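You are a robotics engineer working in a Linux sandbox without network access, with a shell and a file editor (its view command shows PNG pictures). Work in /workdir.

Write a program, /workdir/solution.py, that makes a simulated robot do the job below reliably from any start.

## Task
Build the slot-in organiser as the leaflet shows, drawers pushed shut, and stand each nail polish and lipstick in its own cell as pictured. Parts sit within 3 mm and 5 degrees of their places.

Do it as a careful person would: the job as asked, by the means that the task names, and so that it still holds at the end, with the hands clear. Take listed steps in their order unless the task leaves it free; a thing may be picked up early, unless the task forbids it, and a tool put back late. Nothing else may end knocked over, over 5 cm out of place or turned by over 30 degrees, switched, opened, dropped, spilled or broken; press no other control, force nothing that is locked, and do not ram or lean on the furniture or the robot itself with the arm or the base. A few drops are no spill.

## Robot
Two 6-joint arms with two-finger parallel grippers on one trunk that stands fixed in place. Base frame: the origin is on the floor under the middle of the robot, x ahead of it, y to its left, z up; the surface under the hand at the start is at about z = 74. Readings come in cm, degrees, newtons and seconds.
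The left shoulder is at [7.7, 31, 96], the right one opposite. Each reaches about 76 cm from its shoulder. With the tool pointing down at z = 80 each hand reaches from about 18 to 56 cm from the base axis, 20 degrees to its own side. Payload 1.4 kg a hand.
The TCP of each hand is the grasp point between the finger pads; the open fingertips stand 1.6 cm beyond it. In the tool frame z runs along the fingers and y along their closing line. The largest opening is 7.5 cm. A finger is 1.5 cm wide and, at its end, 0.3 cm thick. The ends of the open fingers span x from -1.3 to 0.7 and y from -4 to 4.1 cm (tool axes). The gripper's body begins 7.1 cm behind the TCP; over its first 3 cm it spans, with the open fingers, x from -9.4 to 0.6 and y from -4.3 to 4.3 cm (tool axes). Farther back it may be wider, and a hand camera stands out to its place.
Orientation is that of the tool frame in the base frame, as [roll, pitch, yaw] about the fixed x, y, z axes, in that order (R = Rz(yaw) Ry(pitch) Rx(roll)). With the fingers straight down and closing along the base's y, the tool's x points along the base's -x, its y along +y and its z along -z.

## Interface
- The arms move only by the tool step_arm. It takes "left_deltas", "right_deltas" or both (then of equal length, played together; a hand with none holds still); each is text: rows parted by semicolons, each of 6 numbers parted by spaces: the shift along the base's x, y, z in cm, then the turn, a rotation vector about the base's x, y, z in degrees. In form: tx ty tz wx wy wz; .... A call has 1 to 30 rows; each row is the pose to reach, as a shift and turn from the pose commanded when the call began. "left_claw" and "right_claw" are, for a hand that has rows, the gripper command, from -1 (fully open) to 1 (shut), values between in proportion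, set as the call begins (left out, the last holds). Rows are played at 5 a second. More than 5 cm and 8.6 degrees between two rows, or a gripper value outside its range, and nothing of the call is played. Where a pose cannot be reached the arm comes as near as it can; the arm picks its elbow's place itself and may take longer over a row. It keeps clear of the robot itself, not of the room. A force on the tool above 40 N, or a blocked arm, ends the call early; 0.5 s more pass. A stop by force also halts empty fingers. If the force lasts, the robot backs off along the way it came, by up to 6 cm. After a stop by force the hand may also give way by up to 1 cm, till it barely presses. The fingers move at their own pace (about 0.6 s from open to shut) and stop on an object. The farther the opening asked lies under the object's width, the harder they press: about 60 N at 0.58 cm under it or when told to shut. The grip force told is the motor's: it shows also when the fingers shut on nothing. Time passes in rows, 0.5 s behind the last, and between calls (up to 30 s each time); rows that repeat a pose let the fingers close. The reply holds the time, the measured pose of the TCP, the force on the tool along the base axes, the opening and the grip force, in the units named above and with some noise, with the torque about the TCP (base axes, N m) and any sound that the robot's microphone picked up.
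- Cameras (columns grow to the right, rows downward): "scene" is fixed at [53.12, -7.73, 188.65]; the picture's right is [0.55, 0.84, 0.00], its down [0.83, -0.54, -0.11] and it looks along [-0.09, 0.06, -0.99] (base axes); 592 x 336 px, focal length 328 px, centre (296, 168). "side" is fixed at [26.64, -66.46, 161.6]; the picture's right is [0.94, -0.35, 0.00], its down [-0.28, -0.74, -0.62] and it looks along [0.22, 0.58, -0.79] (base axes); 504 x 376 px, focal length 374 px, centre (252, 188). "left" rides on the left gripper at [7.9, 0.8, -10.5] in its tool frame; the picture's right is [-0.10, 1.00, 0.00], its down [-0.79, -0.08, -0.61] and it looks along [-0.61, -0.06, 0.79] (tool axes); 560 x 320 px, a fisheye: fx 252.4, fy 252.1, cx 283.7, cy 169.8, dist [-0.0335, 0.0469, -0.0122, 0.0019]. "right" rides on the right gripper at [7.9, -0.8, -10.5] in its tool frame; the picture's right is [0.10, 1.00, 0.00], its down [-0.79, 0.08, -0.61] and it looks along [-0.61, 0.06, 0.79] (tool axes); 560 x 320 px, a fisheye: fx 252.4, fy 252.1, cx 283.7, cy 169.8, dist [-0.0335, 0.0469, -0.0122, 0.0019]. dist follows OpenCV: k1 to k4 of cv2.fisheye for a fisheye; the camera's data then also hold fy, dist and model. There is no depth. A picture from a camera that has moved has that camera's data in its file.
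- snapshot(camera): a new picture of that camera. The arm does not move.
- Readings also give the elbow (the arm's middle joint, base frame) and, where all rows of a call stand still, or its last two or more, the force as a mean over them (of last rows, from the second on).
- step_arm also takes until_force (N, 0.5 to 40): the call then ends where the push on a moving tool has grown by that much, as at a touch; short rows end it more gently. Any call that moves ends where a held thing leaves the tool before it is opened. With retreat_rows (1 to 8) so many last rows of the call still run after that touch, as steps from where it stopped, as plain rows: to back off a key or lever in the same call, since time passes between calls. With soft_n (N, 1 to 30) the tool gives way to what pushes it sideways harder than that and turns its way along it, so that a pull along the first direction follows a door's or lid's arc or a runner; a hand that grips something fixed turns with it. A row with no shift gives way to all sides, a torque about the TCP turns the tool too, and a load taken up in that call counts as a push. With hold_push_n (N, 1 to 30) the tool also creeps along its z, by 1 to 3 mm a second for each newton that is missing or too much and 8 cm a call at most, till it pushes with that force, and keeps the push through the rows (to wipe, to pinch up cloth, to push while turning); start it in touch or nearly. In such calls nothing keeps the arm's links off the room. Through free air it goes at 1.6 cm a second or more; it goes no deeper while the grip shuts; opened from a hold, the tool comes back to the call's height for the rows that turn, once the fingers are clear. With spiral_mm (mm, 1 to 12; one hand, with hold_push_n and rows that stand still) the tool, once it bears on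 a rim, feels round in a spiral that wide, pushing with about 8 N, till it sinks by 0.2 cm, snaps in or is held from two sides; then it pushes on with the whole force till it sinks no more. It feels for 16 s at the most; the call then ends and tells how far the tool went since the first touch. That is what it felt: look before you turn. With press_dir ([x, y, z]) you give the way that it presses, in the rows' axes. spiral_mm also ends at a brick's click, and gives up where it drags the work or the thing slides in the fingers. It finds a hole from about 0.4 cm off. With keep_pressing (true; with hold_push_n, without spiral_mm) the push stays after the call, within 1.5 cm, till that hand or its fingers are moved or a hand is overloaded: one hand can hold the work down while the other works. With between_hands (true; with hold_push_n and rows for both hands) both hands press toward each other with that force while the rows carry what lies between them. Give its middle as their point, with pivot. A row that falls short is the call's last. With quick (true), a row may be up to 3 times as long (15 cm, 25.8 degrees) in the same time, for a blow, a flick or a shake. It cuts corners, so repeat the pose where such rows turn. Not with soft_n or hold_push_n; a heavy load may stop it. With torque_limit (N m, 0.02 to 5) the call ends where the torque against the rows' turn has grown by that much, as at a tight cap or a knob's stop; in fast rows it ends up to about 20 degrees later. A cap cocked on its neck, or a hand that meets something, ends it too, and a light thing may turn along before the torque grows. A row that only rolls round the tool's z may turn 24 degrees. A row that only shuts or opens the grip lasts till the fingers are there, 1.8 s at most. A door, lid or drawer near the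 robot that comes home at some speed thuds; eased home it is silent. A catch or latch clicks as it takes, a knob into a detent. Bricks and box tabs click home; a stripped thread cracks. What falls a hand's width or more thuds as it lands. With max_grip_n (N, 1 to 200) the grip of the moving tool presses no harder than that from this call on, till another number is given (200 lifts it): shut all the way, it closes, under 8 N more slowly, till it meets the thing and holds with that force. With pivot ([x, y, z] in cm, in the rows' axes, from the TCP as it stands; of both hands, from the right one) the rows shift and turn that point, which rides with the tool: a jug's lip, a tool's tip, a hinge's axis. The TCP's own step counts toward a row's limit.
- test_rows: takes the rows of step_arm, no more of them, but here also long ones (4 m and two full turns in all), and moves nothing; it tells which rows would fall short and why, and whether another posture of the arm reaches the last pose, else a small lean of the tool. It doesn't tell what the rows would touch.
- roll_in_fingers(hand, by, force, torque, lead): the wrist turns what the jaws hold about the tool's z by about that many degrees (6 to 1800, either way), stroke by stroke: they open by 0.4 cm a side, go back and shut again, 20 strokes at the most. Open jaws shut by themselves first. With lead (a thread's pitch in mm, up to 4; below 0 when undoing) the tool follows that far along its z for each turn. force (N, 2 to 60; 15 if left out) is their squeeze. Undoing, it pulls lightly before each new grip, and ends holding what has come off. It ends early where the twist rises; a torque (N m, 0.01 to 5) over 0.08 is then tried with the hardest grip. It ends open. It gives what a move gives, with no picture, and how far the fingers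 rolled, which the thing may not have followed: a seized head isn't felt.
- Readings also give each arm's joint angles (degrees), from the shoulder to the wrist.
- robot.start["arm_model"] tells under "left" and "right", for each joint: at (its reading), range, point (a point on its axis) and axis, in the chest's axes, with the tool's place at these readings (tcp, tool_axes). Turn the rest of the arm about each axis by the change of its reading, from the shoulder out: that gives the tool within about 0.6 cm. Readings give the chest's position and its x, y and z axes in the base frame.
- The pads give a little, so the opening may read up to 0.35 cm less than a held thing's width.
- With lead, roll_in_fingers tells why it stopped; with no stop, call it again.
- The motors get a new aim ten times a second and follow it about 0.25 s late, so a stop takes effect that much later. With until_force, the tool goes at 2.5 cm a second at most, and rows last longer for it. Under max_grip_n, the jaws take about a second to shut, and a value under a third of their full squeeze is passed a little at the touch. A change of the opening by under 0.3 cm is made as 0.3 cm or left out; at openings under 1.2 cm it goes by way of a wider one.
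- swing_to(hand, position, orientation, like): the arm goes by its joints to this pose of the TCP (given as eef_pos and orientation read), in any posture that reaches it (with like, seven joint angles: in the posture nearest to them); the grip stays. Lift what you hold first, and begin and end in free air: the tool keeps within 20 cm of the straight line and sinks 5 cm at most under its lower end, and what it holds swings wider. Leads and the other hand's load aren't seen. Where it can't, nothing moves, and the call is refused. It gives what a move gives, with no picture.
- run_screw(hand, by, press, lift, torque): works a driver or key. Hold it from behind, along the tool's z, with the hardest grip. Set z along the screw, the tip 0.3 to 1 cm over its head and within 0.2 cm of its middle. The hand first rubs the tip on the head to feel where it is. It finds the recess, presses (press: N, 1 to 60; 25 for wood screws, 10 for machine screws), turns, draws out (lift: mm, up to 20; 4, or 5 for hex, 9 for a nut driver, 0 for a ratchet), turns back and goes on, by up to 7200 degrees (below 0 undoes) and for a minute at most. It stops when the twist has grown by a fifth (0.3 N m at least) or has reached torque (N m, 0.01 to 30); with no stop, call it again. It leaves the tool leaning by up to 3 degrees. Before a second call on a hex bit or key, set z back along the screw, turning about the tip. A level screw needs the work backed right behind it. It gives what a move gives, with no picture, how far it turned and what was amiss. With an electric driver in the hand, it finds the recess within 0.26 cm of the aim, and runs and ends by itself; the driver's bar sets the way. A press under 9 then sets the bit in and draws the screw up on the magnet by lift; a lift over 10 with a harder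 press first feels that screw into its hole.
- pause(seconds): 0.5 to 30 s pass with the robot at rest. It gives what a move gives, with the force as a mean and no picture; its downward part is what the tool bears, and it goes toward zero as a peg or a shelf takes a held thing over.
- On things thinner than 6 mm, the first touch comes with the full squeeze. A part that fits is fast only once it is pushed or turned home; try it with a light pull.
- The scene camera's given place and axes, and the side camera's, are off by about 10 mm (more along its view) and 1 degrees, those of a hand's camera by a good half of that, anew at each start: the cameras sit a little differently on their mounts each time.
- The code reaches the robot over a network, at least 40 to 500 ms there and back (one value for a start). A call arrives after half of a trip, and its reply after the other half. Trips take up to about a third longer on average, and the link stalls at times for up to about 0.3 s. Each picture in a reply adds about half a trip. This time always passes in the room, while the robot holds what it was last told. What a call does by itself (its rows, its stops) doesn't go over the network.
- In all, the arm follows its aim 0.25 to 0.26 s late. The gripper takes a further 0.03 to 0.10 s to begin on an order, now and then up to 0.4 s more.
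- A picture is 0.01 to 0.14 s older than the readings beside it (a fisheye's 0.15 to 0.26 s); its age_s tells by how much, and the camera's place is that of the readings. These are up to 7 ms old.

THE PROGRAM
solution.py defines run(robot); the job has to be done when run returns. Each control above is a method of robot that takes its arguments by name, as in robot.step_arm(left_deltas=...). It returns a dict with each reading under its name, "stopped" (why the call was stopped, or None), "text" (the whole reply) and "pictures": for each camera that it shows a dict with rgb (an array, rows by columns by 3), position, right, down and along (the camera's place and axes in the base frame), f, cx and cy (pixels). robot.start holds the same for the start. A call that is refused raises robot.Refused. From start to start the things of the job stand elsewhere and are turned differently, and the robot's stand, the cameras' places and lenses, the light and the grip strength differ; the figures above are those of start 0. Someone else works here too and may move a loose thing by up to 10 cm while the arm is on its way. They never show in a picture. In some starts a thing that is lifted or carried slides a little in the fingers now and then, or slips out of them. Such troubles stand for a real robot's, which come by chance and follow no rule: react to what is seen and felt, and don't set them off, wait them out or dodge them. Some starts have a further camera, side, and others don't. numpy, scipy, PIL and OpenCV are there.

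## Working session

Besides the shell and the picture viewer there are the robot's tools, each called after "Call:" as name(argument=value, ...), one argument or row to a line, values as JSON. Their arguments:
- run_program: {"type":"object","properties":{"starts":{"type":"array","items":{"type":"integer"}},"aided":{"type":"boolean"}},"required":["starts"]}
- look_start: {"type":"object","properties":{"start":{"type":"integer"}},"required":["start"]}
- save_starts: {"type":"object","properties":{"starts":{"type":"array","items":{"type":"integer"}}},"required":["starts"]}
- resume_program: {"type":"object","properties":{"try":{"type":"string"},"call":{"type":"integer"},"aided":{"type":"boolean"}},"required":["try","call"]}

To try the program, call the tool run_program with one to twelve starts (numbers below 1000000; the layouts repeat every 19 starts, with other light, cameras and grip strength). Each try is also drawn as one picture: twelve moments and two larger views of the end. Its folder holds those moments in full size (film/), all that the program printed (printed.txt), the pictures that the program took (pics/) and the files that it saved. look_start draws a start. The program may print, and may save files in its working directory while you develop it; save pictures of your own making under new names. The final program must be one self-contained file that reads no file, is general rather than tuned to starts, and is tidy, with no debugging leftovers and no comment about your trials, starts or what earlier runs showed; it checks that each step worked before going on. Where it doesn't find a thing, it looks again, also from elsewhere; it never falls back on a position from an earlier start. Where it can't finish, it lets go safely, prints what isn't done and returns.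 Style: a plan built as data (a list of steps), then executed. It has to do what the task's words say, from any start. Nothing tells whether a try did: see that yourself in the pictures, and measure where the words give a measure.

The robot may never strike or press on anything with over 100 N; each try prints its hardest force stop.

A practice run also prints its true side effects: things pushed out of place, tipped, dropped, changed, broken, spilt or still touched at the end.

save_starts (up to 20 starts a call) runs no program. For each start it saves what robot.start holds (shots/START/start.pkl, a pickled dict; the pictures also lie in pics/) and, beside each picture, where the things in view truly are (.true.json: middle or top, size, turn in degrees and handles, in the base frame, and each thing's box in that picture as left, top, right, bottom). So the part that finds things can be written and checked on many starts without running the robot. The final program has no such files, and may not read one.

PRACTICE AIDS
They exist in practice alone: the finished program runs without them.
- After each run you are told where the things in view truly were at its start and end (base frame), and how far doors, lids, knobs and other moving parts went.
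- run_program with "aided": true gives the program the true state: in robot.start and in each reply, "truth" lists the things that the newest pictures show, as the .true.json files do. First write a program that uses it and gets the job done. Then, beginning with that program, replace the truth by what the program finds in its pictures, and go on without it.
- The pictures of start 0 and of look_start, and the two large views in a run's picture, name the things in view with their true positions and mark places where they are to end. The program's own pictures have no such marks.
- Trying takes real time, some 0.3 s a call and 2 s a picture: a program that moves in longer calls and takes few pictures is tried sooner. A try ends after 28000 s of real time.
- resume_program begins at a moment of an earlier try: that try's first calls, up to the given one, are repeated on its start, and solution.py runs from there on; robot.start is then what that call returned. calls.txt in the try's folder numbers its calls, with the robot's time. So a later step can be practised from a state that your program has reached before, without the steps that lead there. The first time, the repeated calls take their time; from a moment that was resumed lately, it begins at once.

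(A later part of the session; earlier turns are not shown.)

Call:
run_program(
  starts=[110,113,114,115,116,117,118,119,120,121,122,125],
  aided=false,
)

```text
start 110: the program ran to its end; ended at 1575 s after 737 calls; force stops 0; side effects: none; picture: runs/050_start110/film.png
truly, at the start (base frame, cm): organiser base middle [53.4, -21.4, 75.0], turned -74.0 degrees; back panel middle [58.7, 11.5, 77.5], turned -90.0 degrees; side panel middle [54.3, 17.8, 77.5], turned -90.0 degrees; side panel middle [54.3, 5.2, 77.5], turned -90.0 degrees; small drawer middle [33.3, -27.6, 76.2], turned 57.0 degrees; small drawer middle [43.1, -57.3, 76.7], turned -89.0 degrees; top deck middle [55.8, -51.1, 76.2], turned -89.0 degrees; long divider middle [49.9, 11.5, 76.0], turned -90.0 degrees; short divider middle [45.7, 17.5, 76.0], turned -90.0 degrees; short divider middle [45.7, 5.5, 76.0], turned -90.0 degrees; short divider middle [41.5, 11.5, 76.0], turned -90.0 degrees; teal nail polish middle [39.3, -49.7, 78.5], turned 159.0 degrees; yellow nail polish middle [36.4, -40.6, 78.5], turned -77.0 degrees; blue nail polish middle [41.2, -65.9, 78.0], turned 30.0 degrees; green nail polish middle [34.4, -48.5, 78.5], turned -89.0 degrees; red lipstick middle [40.7, 19.0, 78.2], turned -54.0 degrees
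truly, at the end (base frame, cm): organiser base middle [39.3, -16.0, 75.0], turned -135.0 degrees; back panel middle [41.9, -18.6, 77.8], turned -135.0 degrees; side panel middle [45.6, -9.8, 77.8], turned -45.0 degrees; side panel middle [33.1, -22.4, 77.8], turned -45.0 degrees; small drawer middle [35.1, -18.1, 77.8], turned -135.0 degrees; small drawer middle [41.2, -11.9, 77.8], turned -135.0 degrees; top deck middle [39.2, -16.0, 81.9], turned -135.0 degrees; long divider middle [39.2, -16.0, 82.7], turned -135.0 degrees; short divider middle [42.3, -12.9, 82.7], turned 135.0 degrees; short divider middle [36.1, -19.2, 82.7], turned 135.0 degrees; short divider middle [39.2, -16.1, 82.7], turned 135.0 degrees; teal nail polish middle [45.4, -12.8, 85.2], turned -155.0 degrees; yellow nail polish middle [42.3, -15.9, 85.2], turned -77.0 degrees; blue nail polish middle [39.1, -18.9, 85.2], turned -102.0 degrees; green nail polish middle [36.2, -22.1, 85.2], turned 1.0 degrees; red lipstick middle [42.4, -10.1, 84.9], turned -142.0 degrees
done to 99

start 113: the program ran to its end; ended at 1674 s after 777 calls; force stops 0; side effects: none; picture: runs/050_start113/film.png
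truly, at the start (base frame, cm): organiser base middle [58.8, -7.8, 75.0], turned 84.0 degrees; back panel middle [70.5, 24.6, 77.5], turned -92.0 degrees; side panel middle [66.3, 31.0, 77.5], turned -92.0 degrees; side panel middle [66.0, 18.4, 77.5], turned -92.0 degrees; small drawer middle [54.5, -32.1, 76.7], turned -96.0 degrees; small drawer middle [53.2, -44.1, 76.7], turned -96.0 degrees; top deck middle [66.6, -39.4, 76.2], turned -96.0 degrees; long divider middle [61.7, 24.9, 76.0], turned -92.0 degrees; short divider middle [57.7, 31.0, 76.0], turned -92.0 degrees; short divider middle [57.4, 19.0, 76.0], turned -92.0 degrees; short divider middle [53.3, 25.1, 76.0], turned -92.0 degrees; teal nail polish middle [45.0, -40.1, 78.5], turned -96.0 degrees; yellow nail polish middle [43.7, -20.4, 78.0], turned 81.0 degrees; blue nail polish middle [44.4, -45.9, 78.5], turned -96.0 degrees; green nail polish middle [45.6, -34.3, 78.5], turned -96.0 degrees; red lipstick middle [39.3, 25.4, 77.7], turned -140.0 degrees
truly, at the end (base frame, cm): organiser base middle [42.1, -0.2, 75.0], turned -90.0 degrees; back panel middle [45.8, -0.2, 77.8], turned -90.0 degrees; side panel middle [42.2, 8.7, 77.8], turned 0.0 degrees; side panel middle [42.3, -9.1, 77.8], turned 0.0 degrees; small drawer middle [40.6, -4.6, 77.8], turned -90.0 degrees; small drawer middle [40.6, 4.2, 77.8], turned -90.0 degrees; top deck middle [42.1, -0.1, 81.9], turned -90.0 degrees; long divider middle [42.1, -0.2, 82.7], turned -90.0 degrees; short divider middle [42.1, 4.3, 82.7], turned -180.0 degrees; short divider middle [42.1, -4.5, 82.7], turned 0.0 degrees; short divider middle [42.1, -0.1, 82.7], turned 0.0 degrees; teal nail polish middle [44.2, 6.6, 85.2], turned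 -51.0 degrees; yellow nail polish middle [44.1, 2.0, 85.2], turned 96.0 degrees; blue nail polish middle [44.1, -2.2, 85.2], turned -6.0 degrees; green nail polish middle [44.2, -6.6, 85.2], turned -21.0 degrees; red lipstick middle [40.1, 6.4, 84.9], turned -94.0 degrees
F 25 c743 the orange lipstick does not sit in its place
done to 99

start 114: the program ran to its end; ended at 1283 s after 681 calls; force stops 0; side effects: none; picture: runs/050_start114/film.png
truly, at the start (base frame, cm): organiser base middle [51.7, -5.2, 75.0], turned 14.0 degrees; back panel middle [63.7, 26.5, 77.5], turned -90.0 degrees; side panel middle [59.3, 32.8, 77.5], turned -90.0 degrees; side panel middle [59.3, 20.2, 77.5], turned -90.0 degrees; small drawer middle [47.7, -30.5, 76.7], turned -90.0 degrees; small drawer middle [47.7, -42.5, 76.7], turned -90.0 degrees; top deck middle [60.5, -36.5, 76.2], turned -90.0 degrees; long divider middle [54.9, 26.5, 76.0], turned -90.0 degrees; short divider middle [50.7, 32.5, 76.0], turned -90.0 degrees; short divider middle [50.7, 20.5, 76.0], turned -90.0 degrees; short divider middle [46.5, 26.5, 76.0], turned -90.0 degrees; teal nail polish middle [33.6, -36.9, 78.0], turned 130.0 degrees; yellow nail polish middle [41.2, -21.6, 78.0], turned -24.0 degrees; blue nail polish middle [33.9, -42.9, 78.0], turned -93.0 degrees; green nail polish middle [39.7, -37.6, 78.5], turned -81.0 degrees; red lipstick middle [55.0, 12.0, 77.7], turned 39.0 degrees
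truly, at the end (base frame, cm): organiser base middle [40.4, 0.4, 75.0], turned -89.0 degrees; back panel middle [44.0, 0.4, 77.8], turned -89.0 degrees; side panel middle [40.3, 9.3, 77.8], turned 1.0 degrees; side panel middle [40.6, -8.5, 77.8], turned 1.0 degrees; small drawer middle [38.8, -4.0, 77.8], turned -90.0 degrees; small drawer middle [38.8, 4.8, 77.8], turned -89.0 degrees; top deck middle [40.3, 0.4, 81.9], turned -89.0 degrees; long divider middle [40.3, 0.4, 82.7], turned -89.0 degrees; short divider middle [40.3, 4.8, 82.7], turned -179.0 degrees; short divider middle [40.4, -4.0, 82.7], turned 1.0 degrees; short divider middle [40.4, 0.4, 82.7], turned 1.0 degrees; teal nail polish middle [42.3, 7.1, 85.2], turned -126.0 degrees; yellow nail polish middle [42.4, 2.7, 85.2], turned 80.0 degrees; blue nail polish middle [42.4, -2.0, 85.2], turned -47.0 degrees; green nail polish middle [42.4, -6.2, 85.2], turned 131.0 degrees; red lipstick middle [38.2, 6.8, 84.9], turned -142.0 degrees
F 9 c195 the first drawer is not where it was
done to 99

start 115: the program ran to its end; ended at 1259 s after 672 calls; force stops 0; side effects: none; picture: runs/050_start115/film.png
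truly, at the start (base frame, cm): organiser base middle [45.2, -2.8, 75.0], turned -19.0 degrees; back panel middle [58.7, 21.5, 77.5], turned -90.0 degrees; side panel middle [54.3, 27.8, 77.5], turned -90.0 degrees; side panel middle [54.3, 15.2, 77.5], turned -90.0 degrees; small drawer middle [41.2, -38.2, 76.7], turned 90.0 degrees; small drawer middle [41.5, -48.1, 76.7], turned -92.0 degrees; top deck middle [54.5, -42.6, 76.2], turned -92.0 degrees; long divider middle [49.9, 21.5, 76.0], turned -90.0 degrees; short divider middle [45.7, 27.5, 76.0], turned -90.0 degrees; short divider middle [45.7, 15.5, 76.0], turned -90.0 degrees; short divider middle [41.5, 21.5, 76.0], turned -90.0 degrees; teal nail polish middle [33.0, -44.6, 78.5], turned -92.0 degrees; yellow nail polish middle [33.4, -21.8, 78.0], turned 62.0 degrees; blue nail polish middle [32.8, -50.4, 78.5], turned -92.0 degrees; green nail polish middle [33.3, -38.8, 78.5], turned -92.0 degrees; red lipstick middle [38.4, 32.8, 78.2], turned 89.0 degrees
truly, at the end (base frame, cm): organiser base middle [40.9, -5.9, 75.0], turned -106.0 degrees; back panel middle [44.5, -6.9, 77.8], turned -106.0 degrees; side panel middle [43.5, 2.6, 77.8], turned -16.0 degrees; side panel middle [38.5, -14.5, 77.8], turned -16.0 degrees; small drawer middle [38.2, -9.7, 77.8], turned 73.0 degrees; small drawer middle [40.6, -1.3, 77.8], turned -106.0 degrees; top deck middle [40.9, -5.9, 81.9], turned -106.0 degrees; long divider middle [40.8, -5.8, 82.7], turned 74.0 degrees; short divider middle [42.1, -1.6, 82.7], turned -16.0 degrees; short divider middle [39.6, -10.1, 82.7], turned -16.0 degrees; short divider middle [40.9, -5.9, 82.7], turned -16.0 degrees; teal nail polish middle [44.7, -0.1, 85.2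], turned 27.0 degrees; yellow nail polish middle [43.4, -4.5, 85.2], turned 60.0 degrees; blue nail polish middle [42.2, -8.5, 85.2], turned 56.0 degrees; green nail polish middle [41.0, -12.7, 85.2], turned 130.0 degrees; red lipstick middle [40.8, 0.9, 84.9], turned 74.0 degrees
done to 99

start 116: the program ran to its end; ended at 1607 s after 898 calls; force stops 0; side effects: none; picture: runs/050_start116/film.png
truly, at the start (base frame, cm): organiser base middle [58.3, -0.3, 75.0], turned -169.0 degrees; back panel middle [68.7, 29.4, 77.5], turned -92.0 degrees; side panel middle [64.6, 35.9, 77.5], turned -92.0 degrees; side panel middle [64.0, 23.3, 77.5], turned -92.0 degrees; small drawer middle [54.9, -23.3, 76.7], turned -90.0 degrees; small drawer middle [54.9, -35.3, 76.7], turned -90.0 degrees; top deck middle [67.7, -29.3, 76.2], turned -90.0 degrees; long divider middle [59.9, 29.8, 76.0], turned -92.0 degrees; short divider middle [56.0, 36.0, 76.0], turned -92.0 degrees; short divider middle [55.5, 24.0, 76.0], turned -92.0 degrees; short divider middle [51.5, 30.1, 76.0], turned -92.0 degrees; teal nail polish middle [46.3, -32.3, 78.5], turned -90.0 degrees; yellow nail polish middle [46.3, -20.7, 78.5], turned -90.0 degrees; blue nail polish middle [41.4, -42.1, 78.0], turned 54.0 degrees; green nail polish middle [41.1, -28.2, 78.0], turned 155.0 degrees; red lipstick middle [54.1, 44.4, 77.7], turned 72.0 degrees
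truly, at the end (base frame, cm): organiser base middle [42.5, 1.4, 75.0], turned -94.0 degrees; back panel middle [46.2, 1.1, 77.8], turned 86.0 degrees; side panel middle [43.3, 10.3, 77.8], turned -4.0 degrees; side panel middle [42.0, -7.5, 77.8], turned -4.0 degrees; small drawer middle [40.7, -2.8, 77.8], turned -94.0 degrees; small drawer middle [41.3, 5.9, 77.8], turned -94.0 degrees; top deck middle [42.5, 1.4, 81.9], turned -94.0 degrees; long divider middle [42.5, 1.4, 82.7], turned 86.0 degrees; short divider middle [42.8, 5.8, 82.7], turned 176.0 degrees; short divider middle [42.2, -2.9, 82.7], turned -4.0 degrees; short divider middle [42.6, 1.4, 82.7], turned 176.0 degrees; teal nail polish middle [44.9, 7.6, 85.2], turned -17.0 degrees; yellow nail polish middle [44.8, 3.6, 85.2], turned -48.0 degrees; blue nail polish middle [44.4, -0.9, 85.2], turned 111.0 degrees; green nail polish middle [44.2, -5.2, 85.2], turned -119.0 degrees; red lipstick middle [41.0, 8.2, 84.9], turned -18.0 degrees
F 24 c704 the purple lipstick does not sit in its place
F 24 c709 the purple lipstick is not where it was
F 24 c764 the purple lipstick did not go home
F 24 c819 the purple lipstick does not sit in its place
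done to 99

start 117: the program ran to its end; ended at 1217 s after 669 calls; force stops 0; side effects: none; picture: runs/050_start117/film.png
truly, at the start (base frame, cm): organiser base middle [50.3, -9.8, 75.0], turned -174.0 degrees; back panel middle [58.7, 21.5, 77.5], turned -90.0 degrees; side panel middle [54.3, 27.8, 77.5], turned -90.0 degrees; side panel middle [54.3, 15.2, 77.5], turned -90.0 degrees; small drawer middle [43.4, -37.1, 76.7], turned -94.0 degrees; small drawer middle [42.6, -49.1, 76.7], turned -94.0 degrees; top deck middle [55.7, -43.9, 76.2], turned -94.0 degrees; long divider middle [49.9, 21.5, 76.0], turned -90.0 degrees; short divider middle [45.7, 27.5, 76.0], turned -90.0 degrees; short divider middle [45.7, 15.5, 76.0], turned -90.0 degrees; short divider middle [41.5, 21.5, 76.0], turned -90.0 degrees; teal nail polish middle [29.1, -27.4, 78.0], turned 18.0 degrees; yellow nail polish middle [35.0, -33.8, 78.5], turned -94.0 degrees; blue nail polish middle [32.4, -47.1, 78.5], turned 71.0 degrees; green nail polish middle [34.6, -39.6, 78.5], turned -94.0 degrees; red lipstick middle [63.9, 29.0, 77.7], turned 162.0 degrees
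truly, at the end (base frame, cm): organiser base middle [38.5, -5.8, 75.0], turned -107.0 degrees; back panel middle [42.1, -6.9, 77.8], turned -106.0 degrees; side panel middle [41.2, 2.7, 77.8], turned -16.0 degrees; side panel middle [36.1, -14.4, 77.8], turned -17.0 degrees; small drawer middle [35.8, -9.6, 77.8], turned -107.0 degrees; small drawer middle [38.3, -1.2, 77.8], turned -107.0 degrees; top deck middle [38.6, -5.8, 81.9], turned -106.0 degrees; long divider middle [38.6, -5.8, 82.7], turned 74.0 degrees; short divider middle [39.8, -1.6, 82.7], turned -16.0 degrees; short divider middle [37.3, -10.0, 82.7], turned -16.0 degrees; short divider middle [38.6, -5.8, 82.7], turned -16.0 degrees; teal nail polish middle [29.1, -27.4, 78.0], turned 18.0 degrees; yellow nail polish middle [41.2, -4.2, 85.2], turned 27.0 degrees; blue nail polish middle [39.8, -8.4, 85.2], turned -141.0 degrees; green nail polish middle [38.5, -12.7, 85.2], turned -66.0 degrees; red lipstick middle [38.5, 0.9, 84.9], turned 101.0 degrees
F 6 c114 the right side did not slip in
F 18 c377 the right arm could not go on
F 18 c378 the right arm could not go on
F 18 c379 the right arm could not go on
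F 18 c380 the right arm could not go on
F 18 c381 the right arm could not go on
F 18 c382 the right arm could not go on
F 18 c383 the right arm could not go on
F 18 c384 the right arm could not go on
GAVE UP 18 the right arm could not go on
F 19 c385 the right arm could not go on
F 19 c386 the right arm could not go on
F 19 c387 the right arm could not go on
F 20 c446 the blue polish does not sit in its place
done to 99

start 118: the program ran to its end; ended at 1277 s after 677 calls; force stops 0; side effects: none; picture: runs/050_start118/film.png
truly, at the start (base frame, cm): organiser base middle [61.0, -3.2, 75.0], turned -118.0 degrees; back panel middle [68.7, 26.5, 77.5], turned -90.0 degrees; side panel middle [64.3, 32.8, 77.5], turned -90.0 degrees; side panel middle [64.3, 20.2, 77.5], turned -90.0 degrees; small drawer middle [42.3, -15.7, 76.2], turned -175.0 degrees; small drawer middle [54.8, -42.1, 76.7], turned -90.0 degrees; top deck middle [67.6, -36.1, 76.2], turned -90.0 degrees; long divider middle [59.9, 26.5, 76.0], turned -90.0 degrees; short divider middle [55.7, 32.5, 76.0], turned -90.0 degrees; short divider middle [55.7, 20.5, 76.0], turned -90.0 degrees; short divider middle [51.5, 26.5, 76.0], turned -90.0 degrees; teal nail polish middle [59.3, -50.9, 78.0], turned -52.0 degrees; yellow nail polish middle [46.2, -27.4, 78.5], turned -90.0 degrees; blue nail polish middle [39.0, -29.4, 78.0], turned -100.0 degrees; green nail polish middle [52.2, -34.1, 78.5], turned -20.0 degrees; red lipstick middle [48.7, 29.8, 78.2], turned 93.0 degrees
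truly, at the end (base frame, cm): organiser base middle [43.4, -0.2, 75.0], turned -90.0 degrees; back panel middle [47.1, -0.2, 77.8], turned -90.0 degrees; side panel middle [43.5, 8.7, 77.8], turned 0.0 degrees; side panel middle [43.5, -9.1, 77.8], turned 0.0 degrees; small drawer middle [41.9, 4.3, 77.8], turned -90.0 degrees; small drawer middle [41.8, -4.5, 77.8], turned -90.0 degrees; top deck middle [43.4, -0.1, 81.9], turned -90.0 degrees; long divider middle [43.4, -0.1, 82.7], turned -90.0 degrees; short divider middle [43.4, 4.3, 82.7], turned -180.0 degrees; short divider middle [43.4, -4.5, 82.7], turned 0.0 degrees; short divider middle [43.4, -0.2, 82.7], turned -180.0 degrees; teal nail polish middle [45.6, 6.3, 85.2], turned 9.0 degrees; yellow nail polish middle [45.6, 2.1, 85.2], turned -44.0 degrees; blue nail polish middle [45.5, -2.3, 85.2], turned 5.0 degrees; green nail polish middle [45.4, -6.5, 85.2], turned 63.0 degrees; red lipstick middle [41.3, 6.4, 84.9], turned 109.0 degrees
F 21 c504 stopped in row 6 (right hand): the held thing left the tool;
done to 99

start 119: the program ran to its end; ended at 1320 s after 710 calls; force stops 0; side effects: none; picture: runs/050_start119/film.png
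truly, at the start (base frame, cm): organiser base middle [52.6, -8.7, 75.0], turned 80.0 degrees; back panel middle [63.7, 26.5, 77.5], turned -90.0 degrees; side panel middle [59.3, 32.8, 77.5], turned -90.0 degrees; side panel middle [59.3, 20.2, 77.5], turned -90.0 degrees; small drawer middle [49.2, -33.0, 76.7], turned -93.0 degrees; small drawer middle [49.2, -44.5, 76.7], turned 8.0 degrees; top deck middle [61.6, -39.7, 76.2], turned -93.0 degrees; long divider middle [54.9, 26.5, 76.0], turned -90.0 degrees; short divider middle [50.7, 32.5, 76.0], turned -90.0 degrees; short divider middle [50.7, 20.5, 76.0], turned -90.0 degrees; short divider middle [46.5, 26.5, 76.0], turned -90.0 degrees; teal nail polish middle [35.5, -29.2, 78.0], turned 152.0 degrees; yellow nail polish middle [40.7, -29.8, 78.5], turned -93.0 degrees; blue nail polish middle [40.0, -48.8, 78.5], turned -153.0 degrees; green nail polish middle [40.4, -35.6, 78.5], turned -93.0 degrees; red lipstick middle [37.9, 31.9, 78.2], turned -134.0 degrees
truly, at the end (base frame, cm): organiser base middle [40.2, 0.4, 75.0], turned -90.0 degrees; back panel middle [43.8, 0.5, 77.8], turned -90.0 degrees; side panel middle [40.2, 9.4, 77.8], turned 0.0 degrees; side panel middle [40.3, -8.4, 77.8], turned 0.0 degrees; small drawer middle [38.6, 4.8, 77.8], turned -90.0 degrees; small drawer middle [38.6, -3.9, 77.8], turned -90.0 degrees; top deck middle [40.1, 0.5, 81.9], turned -90.0 degrees; long divider middle [40.1, 0.5, 82.7], turned -90.0 degrees; short divider middle [40.1, 4.9, 82.7], turned -180.0 degrees; short divider middle [40.2, -3.9, 82.7], turned 1.0 degrees; short divider middle [40.1, 0.5, 82.7], turned 1.0 degrees; teal nail polish middle [42.2, 7.2, 85.2], turned -134.0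 degrees; yellow nail polish middle [42.1, 2.9, 85.2], turned 57.0 degrees; blue nail polish middle [42.1, -1.6, 85.2], turned -33.0 degrees; green nail polish middle [42.2, -5.9, 85.2], turned 117.0 degrees; red lipstick middle [37.9, 6.9, 84.9], turned 165.0 degrees
F 3 c66 the fingers did not shut on the rack
done to 99

start 120: the program ran to its end; ended at 1778 s after 796 calls; force stops 0; side effects: none; picture: runs/050_start120/film.png
truly, at the start (base frame, cm): organiser base middle [59.4, -4.1, 75.0], turned 103.0 degrees; back panel middle [68.7, 26.5, 77.5], turned -90.0 degrees; side panel middle [64.3, 32.8, 77.5], turned -90.0 degrees; side panel middle [64.3, 20.2, 77.5], turned -90.0 degrees; small drawer middle [43.4, -11.6, 76.2], turned -46.0 degrees; small drawer middle [50.9, -44.7, 76.7], turned -99.0 degrees; top deck middle [64.5, -40.9, 76.2], turned -99.0 degrees; long divider middle [59.9, 26.5, 76.0], turned -90.0 degrees; short divider middle [55.7, 32.5, 76.0], turned -90.0 degrees; short divider middle [55.7, 20.5, 76.0], turned -90.0 degrees; short divider middle [51.5, 26.5, 76.0], turned -90.0 degrees; teal nail polish middle [47.9, -37.1, 78.5], turned -103.0 degrees; yellow nail polish middle [53.8, -32.7, 78.5], turned -177.0 degrees; blue nail polish middle [42.3, -44.0, 78.5], turned -84.0 degrees; green nail polish middle [42.6, -35.5, 78.5], turned 24.0 degrees; red lipstick middle [52.9, 18.7, 78.2], turned 174.0 degrees
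truly, at the end (base frame, cm): organiser base middle [43.4, 0.6, 75.0], turned -91.0 degrees; back panel middle [47.1, 0.6, 77.8], turned -91.0 degrees; side panel middle [43.6, 9.5, 77.8], turned -1.0 degrees; side panel middle [43.3, -8.3, 77.8], turned -1.0 degrees; small drawer middle [41.7, -3.7, 77.8], turned -91.0 degrees; small drawer middle [41.9, 5.1, 77.8], turned -91.0 degrees; top deck middle [43.4, 0.7, 81.9], turned -91.0 degrees; long divider middle [43.4, 0.7, 82.7], turned -91.0 degrees; short divider middle [43.4, 5.1, 82.7], turned 179.0 degrees; short divider middle [43.3, -3.7, 82.7], turned -1.0 degrees; short divider middle [43.4, 0.7, 82.7], turned -1.0 degrees; teal nail polish middle [45.6, 7.2, 85.2], turned -43.0 degrees; yellow nail polish middle [45.5, 2.8, 85.2], turned -102.0 degrees; blue nail polish middle [45.4, -1.5, 85.2], turned -40.0 degrees; green nail polish middle [45.3, -5.7, 85.2], turned 39.0 degrees; red lipstick middle [41.3, 7.2, 84.9], turned -125.0 degrees
F 22 c644 the red lipstick does not sit in its place
done to 99

start 121: the program ran to its end; ended at 256 s after 117 calls; force stops 0; side effects: none; picture: runs/050_start121/film.png
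truly, at the start (base frame, cm): organiser base middle [51.5, -13.1, 75.0], turned -31.0 degrees; back panel middle [68.6, 15.6, 77.5], turned -91.0 degrees; side panel middle [64.4, 22.0, 77.5], turned -91.0 degrees; side panel middle [64.0, 9.4, 77.5], turned -91.0 degrees; small drawer middle [54.0, -42.5, 76.7], turned -92.0 degrees; small drawer middle [53.6, -54.5, 76.7], turned -92.0 degrees; top deck middle [66.6, -48.9, 76.2], turned -92.0 degrees; long divider middle [59.8, 15.8, 76.0], turned -91.0 degrees; short divider middle [55.7, 21.9, 76.0], turned -91.0 degrees; short divider middle [55.4, 9.9, 76.0], turned -91.0 degrees; short divider middle [51.4, 16.1, 76.0], turned -91.0 degrees; teal nail polish middle [44.8, -53.6, 78.5], turned -95.0 degrees; yellow nail polish middle [42.5, -29.5, 78.0], turned 44.0 degrees; blue nail polish middle [39.9, -45.4, 78.0], turned -90.0 degrees; green nail polish middle [45.3, -45.4, 78.5], turned -92.0 degrees; red lipstick middle [52.4, 25.6, 78.2], turned 171.0 degrees
truly, at the end (base frame, cm): organiser base middle [55.4, -16.8, 75.0], turned -128.0 degrees; back panel middle [58.3, -19.1, 77.8], turned -128.0 degrees; side panel middle [50.1, 22.6, 77.5], turned -92.0 degrees; side panel middle [49.3, 10.0, 77.5], turned -92.0 degrees; small drawer middle [54.0, -42.5, 76.7], turned -92.0 degrees; small drawer middle [53.6, -54.5, 76.7], turned -92.0 degrees; top deck middle [66.6, -48.9, 76.2], turned -92.0 degrees; long divider middle [45.5, 16.4, 76.0], turned -92.0 degrees; short divider middle [41.5, 22.6, 76.0], turned -92.0 degrees; short divider middle [41.1, 10.6, 76.0], turned -92.0 degrees; short divider middle [37.1, 16.7, 76.0], turned -92.0 degrees; teal nail polish middle [44.8, -53.6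, 78.5], turned -95.0 degrees; yellow nail polish middle [59.9, -31.8, 78.0], turned -2.0 degrees; blue nail polish middle [39.9, -45.4, 78.0], turned -90.0 degrees; green nail polish middle [45.3, -45.4, 78.5], turned -92.0 degrees; red lipstick middle [38.2, 26.3, 78.2], turned 171.0 degrees
F 4 c84 the base is not where it was
F 5 c109 there is no place for the organiser that the hands can reach
F 5 c111 there is no place for the organiser that the hands can reach
F 5 c113 there is no place for the organiser that the hands can reach
F 5 c117 there is no place for the organiser that the hands can reach
F 5 c117 there is no place for the organiser that the hands can reach
F 5 c117 there is no place for the organiser that the hands can reach
F 5 c117 there is no place for the organiser that the hands can reach
F 5 c117 there is no place for the organiser that the hands can reach
GAVE UP 5 there is no place for the organiser that the hands can reach

start 122: the program ran to its end; ended at 1386 s after 663 calls; force stops 0; side effects: none; picture: runs/050_start122/film.png
truly, at the start (base frame, cm): organiser base middle [43.1, -15.1, 75.0], turned 147.0 degrees; back panel middle [59.8, 20.1, 77.5], turned -92.0 degrees; side panel middle [55.6, 26.6, 77.5], turned -92.0 degrees; side panel middle [55.2, 14.0, 77.5], turned -92.0 degrees; small drawer middle [42.7, -35.5, 76.7], turned -90.0 degrees; small drawer middle [42.7, -47.5, 76.7], turned -90.0 degrees; top deck middle [55.5, -41.5, 76.2], turned -90.0 degrees; long divider middle [51.0, 20.4, 76.0], turned -92.0 degrees; short divider middle [47.0, 26.5, 76.0], turned -92.0 degrees; short divider middle [46.6, 14.5, 76.0], turned -92.0 degrees; short divider middle [42.6, 20.7, 76.0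], turned -92.0 degrees; teal nail polish middle [33.4, -56.4, 78.0], turned 123.0 degrees; yellow nail polish middle [32.6, -30.8, 78.5], turned -78.0 degrees; blue nail polish middle [34.1, -50.2, 78.5], turned -90.0 degrees; green nail polish middle [28.6, -36.7, 78.0], turned -161.0 degrees; red lipstick middle [36.5, 23.8, 78.2], turned -92.0 degrees
truly, at the end (base frame, cm): organiser base middle [38.5, -6.2, 75.0], turned -108.0 degrees; back panel middle [42.1, -7.3, 77.8], turned -108.0 degrees; side panel middle [41.4, 2.2, 77.8], turned -18.0 degrees; side panel middle [35.9, -14.7, 77.8], turned -18.0 degrees; small drawer middle [35.7, -10.0, 77.8], turned -108.0 degrees; small drawer middle [38.4, -1.5, 77.8], turned -108.0 degrees; top deck middle [38.5, -6.2, 81.9], turned -108.0 degrees; long divider middle [38.5, -6.1, 82.7], turned 72.0 degrees; short divider middle [39.9, -2.0, 82.7], turned 162.0 degrees; short divider middle [37.2, -10.4, 82.7], turned -17.0 degrees; short divider middle [38.6, -6.2, 82.7], turned -17.0 degrees; teal nail polish middle [42.5, -0.5, 85.2], turned -106.0 degrees; yellow nail polish middle [41.3, -4.8, 85.2], turned -65.0 degrees; blue nail polish middle [39.7, -8.6, 85.2], turned -33.0 degrees; green nail polish middle [38.5, -12.8, 85.2], turned -148.0 degrees; red lipstick middle [38.5, 0.7, 84.9], turned -155.0 degrees
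F 25 c634 the orange lipstick does not sit in its place
done to 99

start 125: the program ran to its end; ended at 63 s after 22 calls; force stops 0; side effects: none; picture: runs/050_start125/film.png
truly, at the start (base frame, cm): organiser base middle [51.5, -20.0, 75.0], turned -94.0 degrees; back panel middle [58.7, 11.5, 77.5], turned -90.0 degrees; side panel middle [54.3, 17.8, 77.5], turned -90.0 degrees; side panel middle [54.3, 5.2, 77.5], turned -90.0 degrees; small drawer middle [33.1, -23.2, 76.2], turned 30.0 degrees; small drawer middle [42.4, -55.1, 76.7], turned 87.0 degrees; top deck middle [56.1, -51.2, 76.2], turned -101.0 degrees; long divider middle [49.9, 11.5, 76.0], turned -90.0 degrees; short divider middle [45.7, 17.5, 76.0], turned -90.0 degrees; short divider middle [45.7, 5.5, 76.0], turned -90.0 degrees; short divider middle [41.5, 11.5, 76.0], turned -90.0 degrees; teal nail polish middle [41.8, -65.7, 78.0], turned 57.0 degrees; yellow nail polish middle [36.8, -38.6, 78.5], turned -101.0 degrees; blue nail polish middle [41.0, -46.5, 78.5], turned 64.0 degrees; green nail polish middle [34.8, -46.4, 78.5], turned 66.0 degrees; red lipstick middle [35.4, 22.9, 78.2], turned -91.0 degrees
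truly, at the end (base frame, cm): organiser base middle [51.5, -20.0, 75.0], turned -94.0 degrees; back panel middle [58.7, 11.5, 77.5], turned -90.0 degrees; side panel middle [54.3, 17.8, 77.5], turned -90.0 degrees; side panel middle [54.3, 5.2, 77.5], turned -90.0 degrees; small drawer middle [33.1, -23.2, 76.2], turned 30.0 degrees; small drawer middle [42.4, -55.1, 76.7], turned 87.0 degrees; top deck middle [56.1, -51.2, 76.2], turned -101.0 degrees; long divider middle [49.9, 11.5, 76.0], turned -90.0 degrees; short divider middle [45.7, 17.5, 76.0], turned -90.0 degrees; short divider middle [45.7, 5.5, 76.0], turned -90.0 degrees; short divider middle [41.5, 11.5, 76.0], turned -90.0 degrees; teal nail polish middle [41.8, -65.7, 78.0], turned 57.0 degrees; yellow nail polish middle [36.8, -38.6, 78.5], turned -101.0 degrees; blue nail polish middle [41.0, -46.5, 78.5], turned 64.0 degrees; green nail polish middle [34.8, -46.4, 78.5], turned 66.0 degrees; red lipstick middle [35.4, 22.9, 78.2], turned -91.0 degrees
F 2 c14 no free place for the first drawer
F 2 c16 no free place for the first drawer
F 2 c18 no free place for the first drawer
F 2 c22 no free place for the first drawer
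F 2 c22 no free place for the first drawer
F 2 c22 no free place for the first drawer
F 2 c22 no free place for the first drawer
F 2 c22 no free place for the first drawer
GAVE UP 2 no free place for the first drawer
```

```bash
cd /workdir; ls; ls runs 2>/dev/null | tail -5; cat tools/log.sh; wc -l src/*
```

```text
exp
pics
runs
shots
solution.py
src
st
start0
tools
v
050_start119
050_start120
050_start121
050_start122
050_start125
#!/bin/bash
# log.sh run step [all] : the dev log of one step, without plain moves unless asked
d=/workdir/runs/$1
awk -v s="$2" '/^## /{on=($2==s)} on' $d/dev.txt | if [ -n "$3" ]; then cat; else grep -v 'judged' | grep -v '^    c[0-9]* .*/[0-9]*$'; fi | sed 's/ | \(\([a-z]* [0-9.]*\/[0-9]* *\)\{1,3\}\)\([a-z]* [0-9.]*\/[0-9]* *\)*/ | \1/' | cut -c1-200
   138 src/10_geom.py
    62 src/20_cam.py
   215 src/30_shapes.py
    57 src/35_gripper.py
   256 src/40_fit.py
   216 src/50_arm.py
   398 src/60_world.py
   379 src/65_find.py
   178 src/70_grasp.py
   150 src/72_motion.py
   213 src/75_survey.py
   131 src/80_strokes.py
   293 src/82_handling.py
   174 src/83_rescue.py
   336 src/85_steps.py
    83 src/88_recover.py
    49 src/90_plan.py
  3328 total
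```

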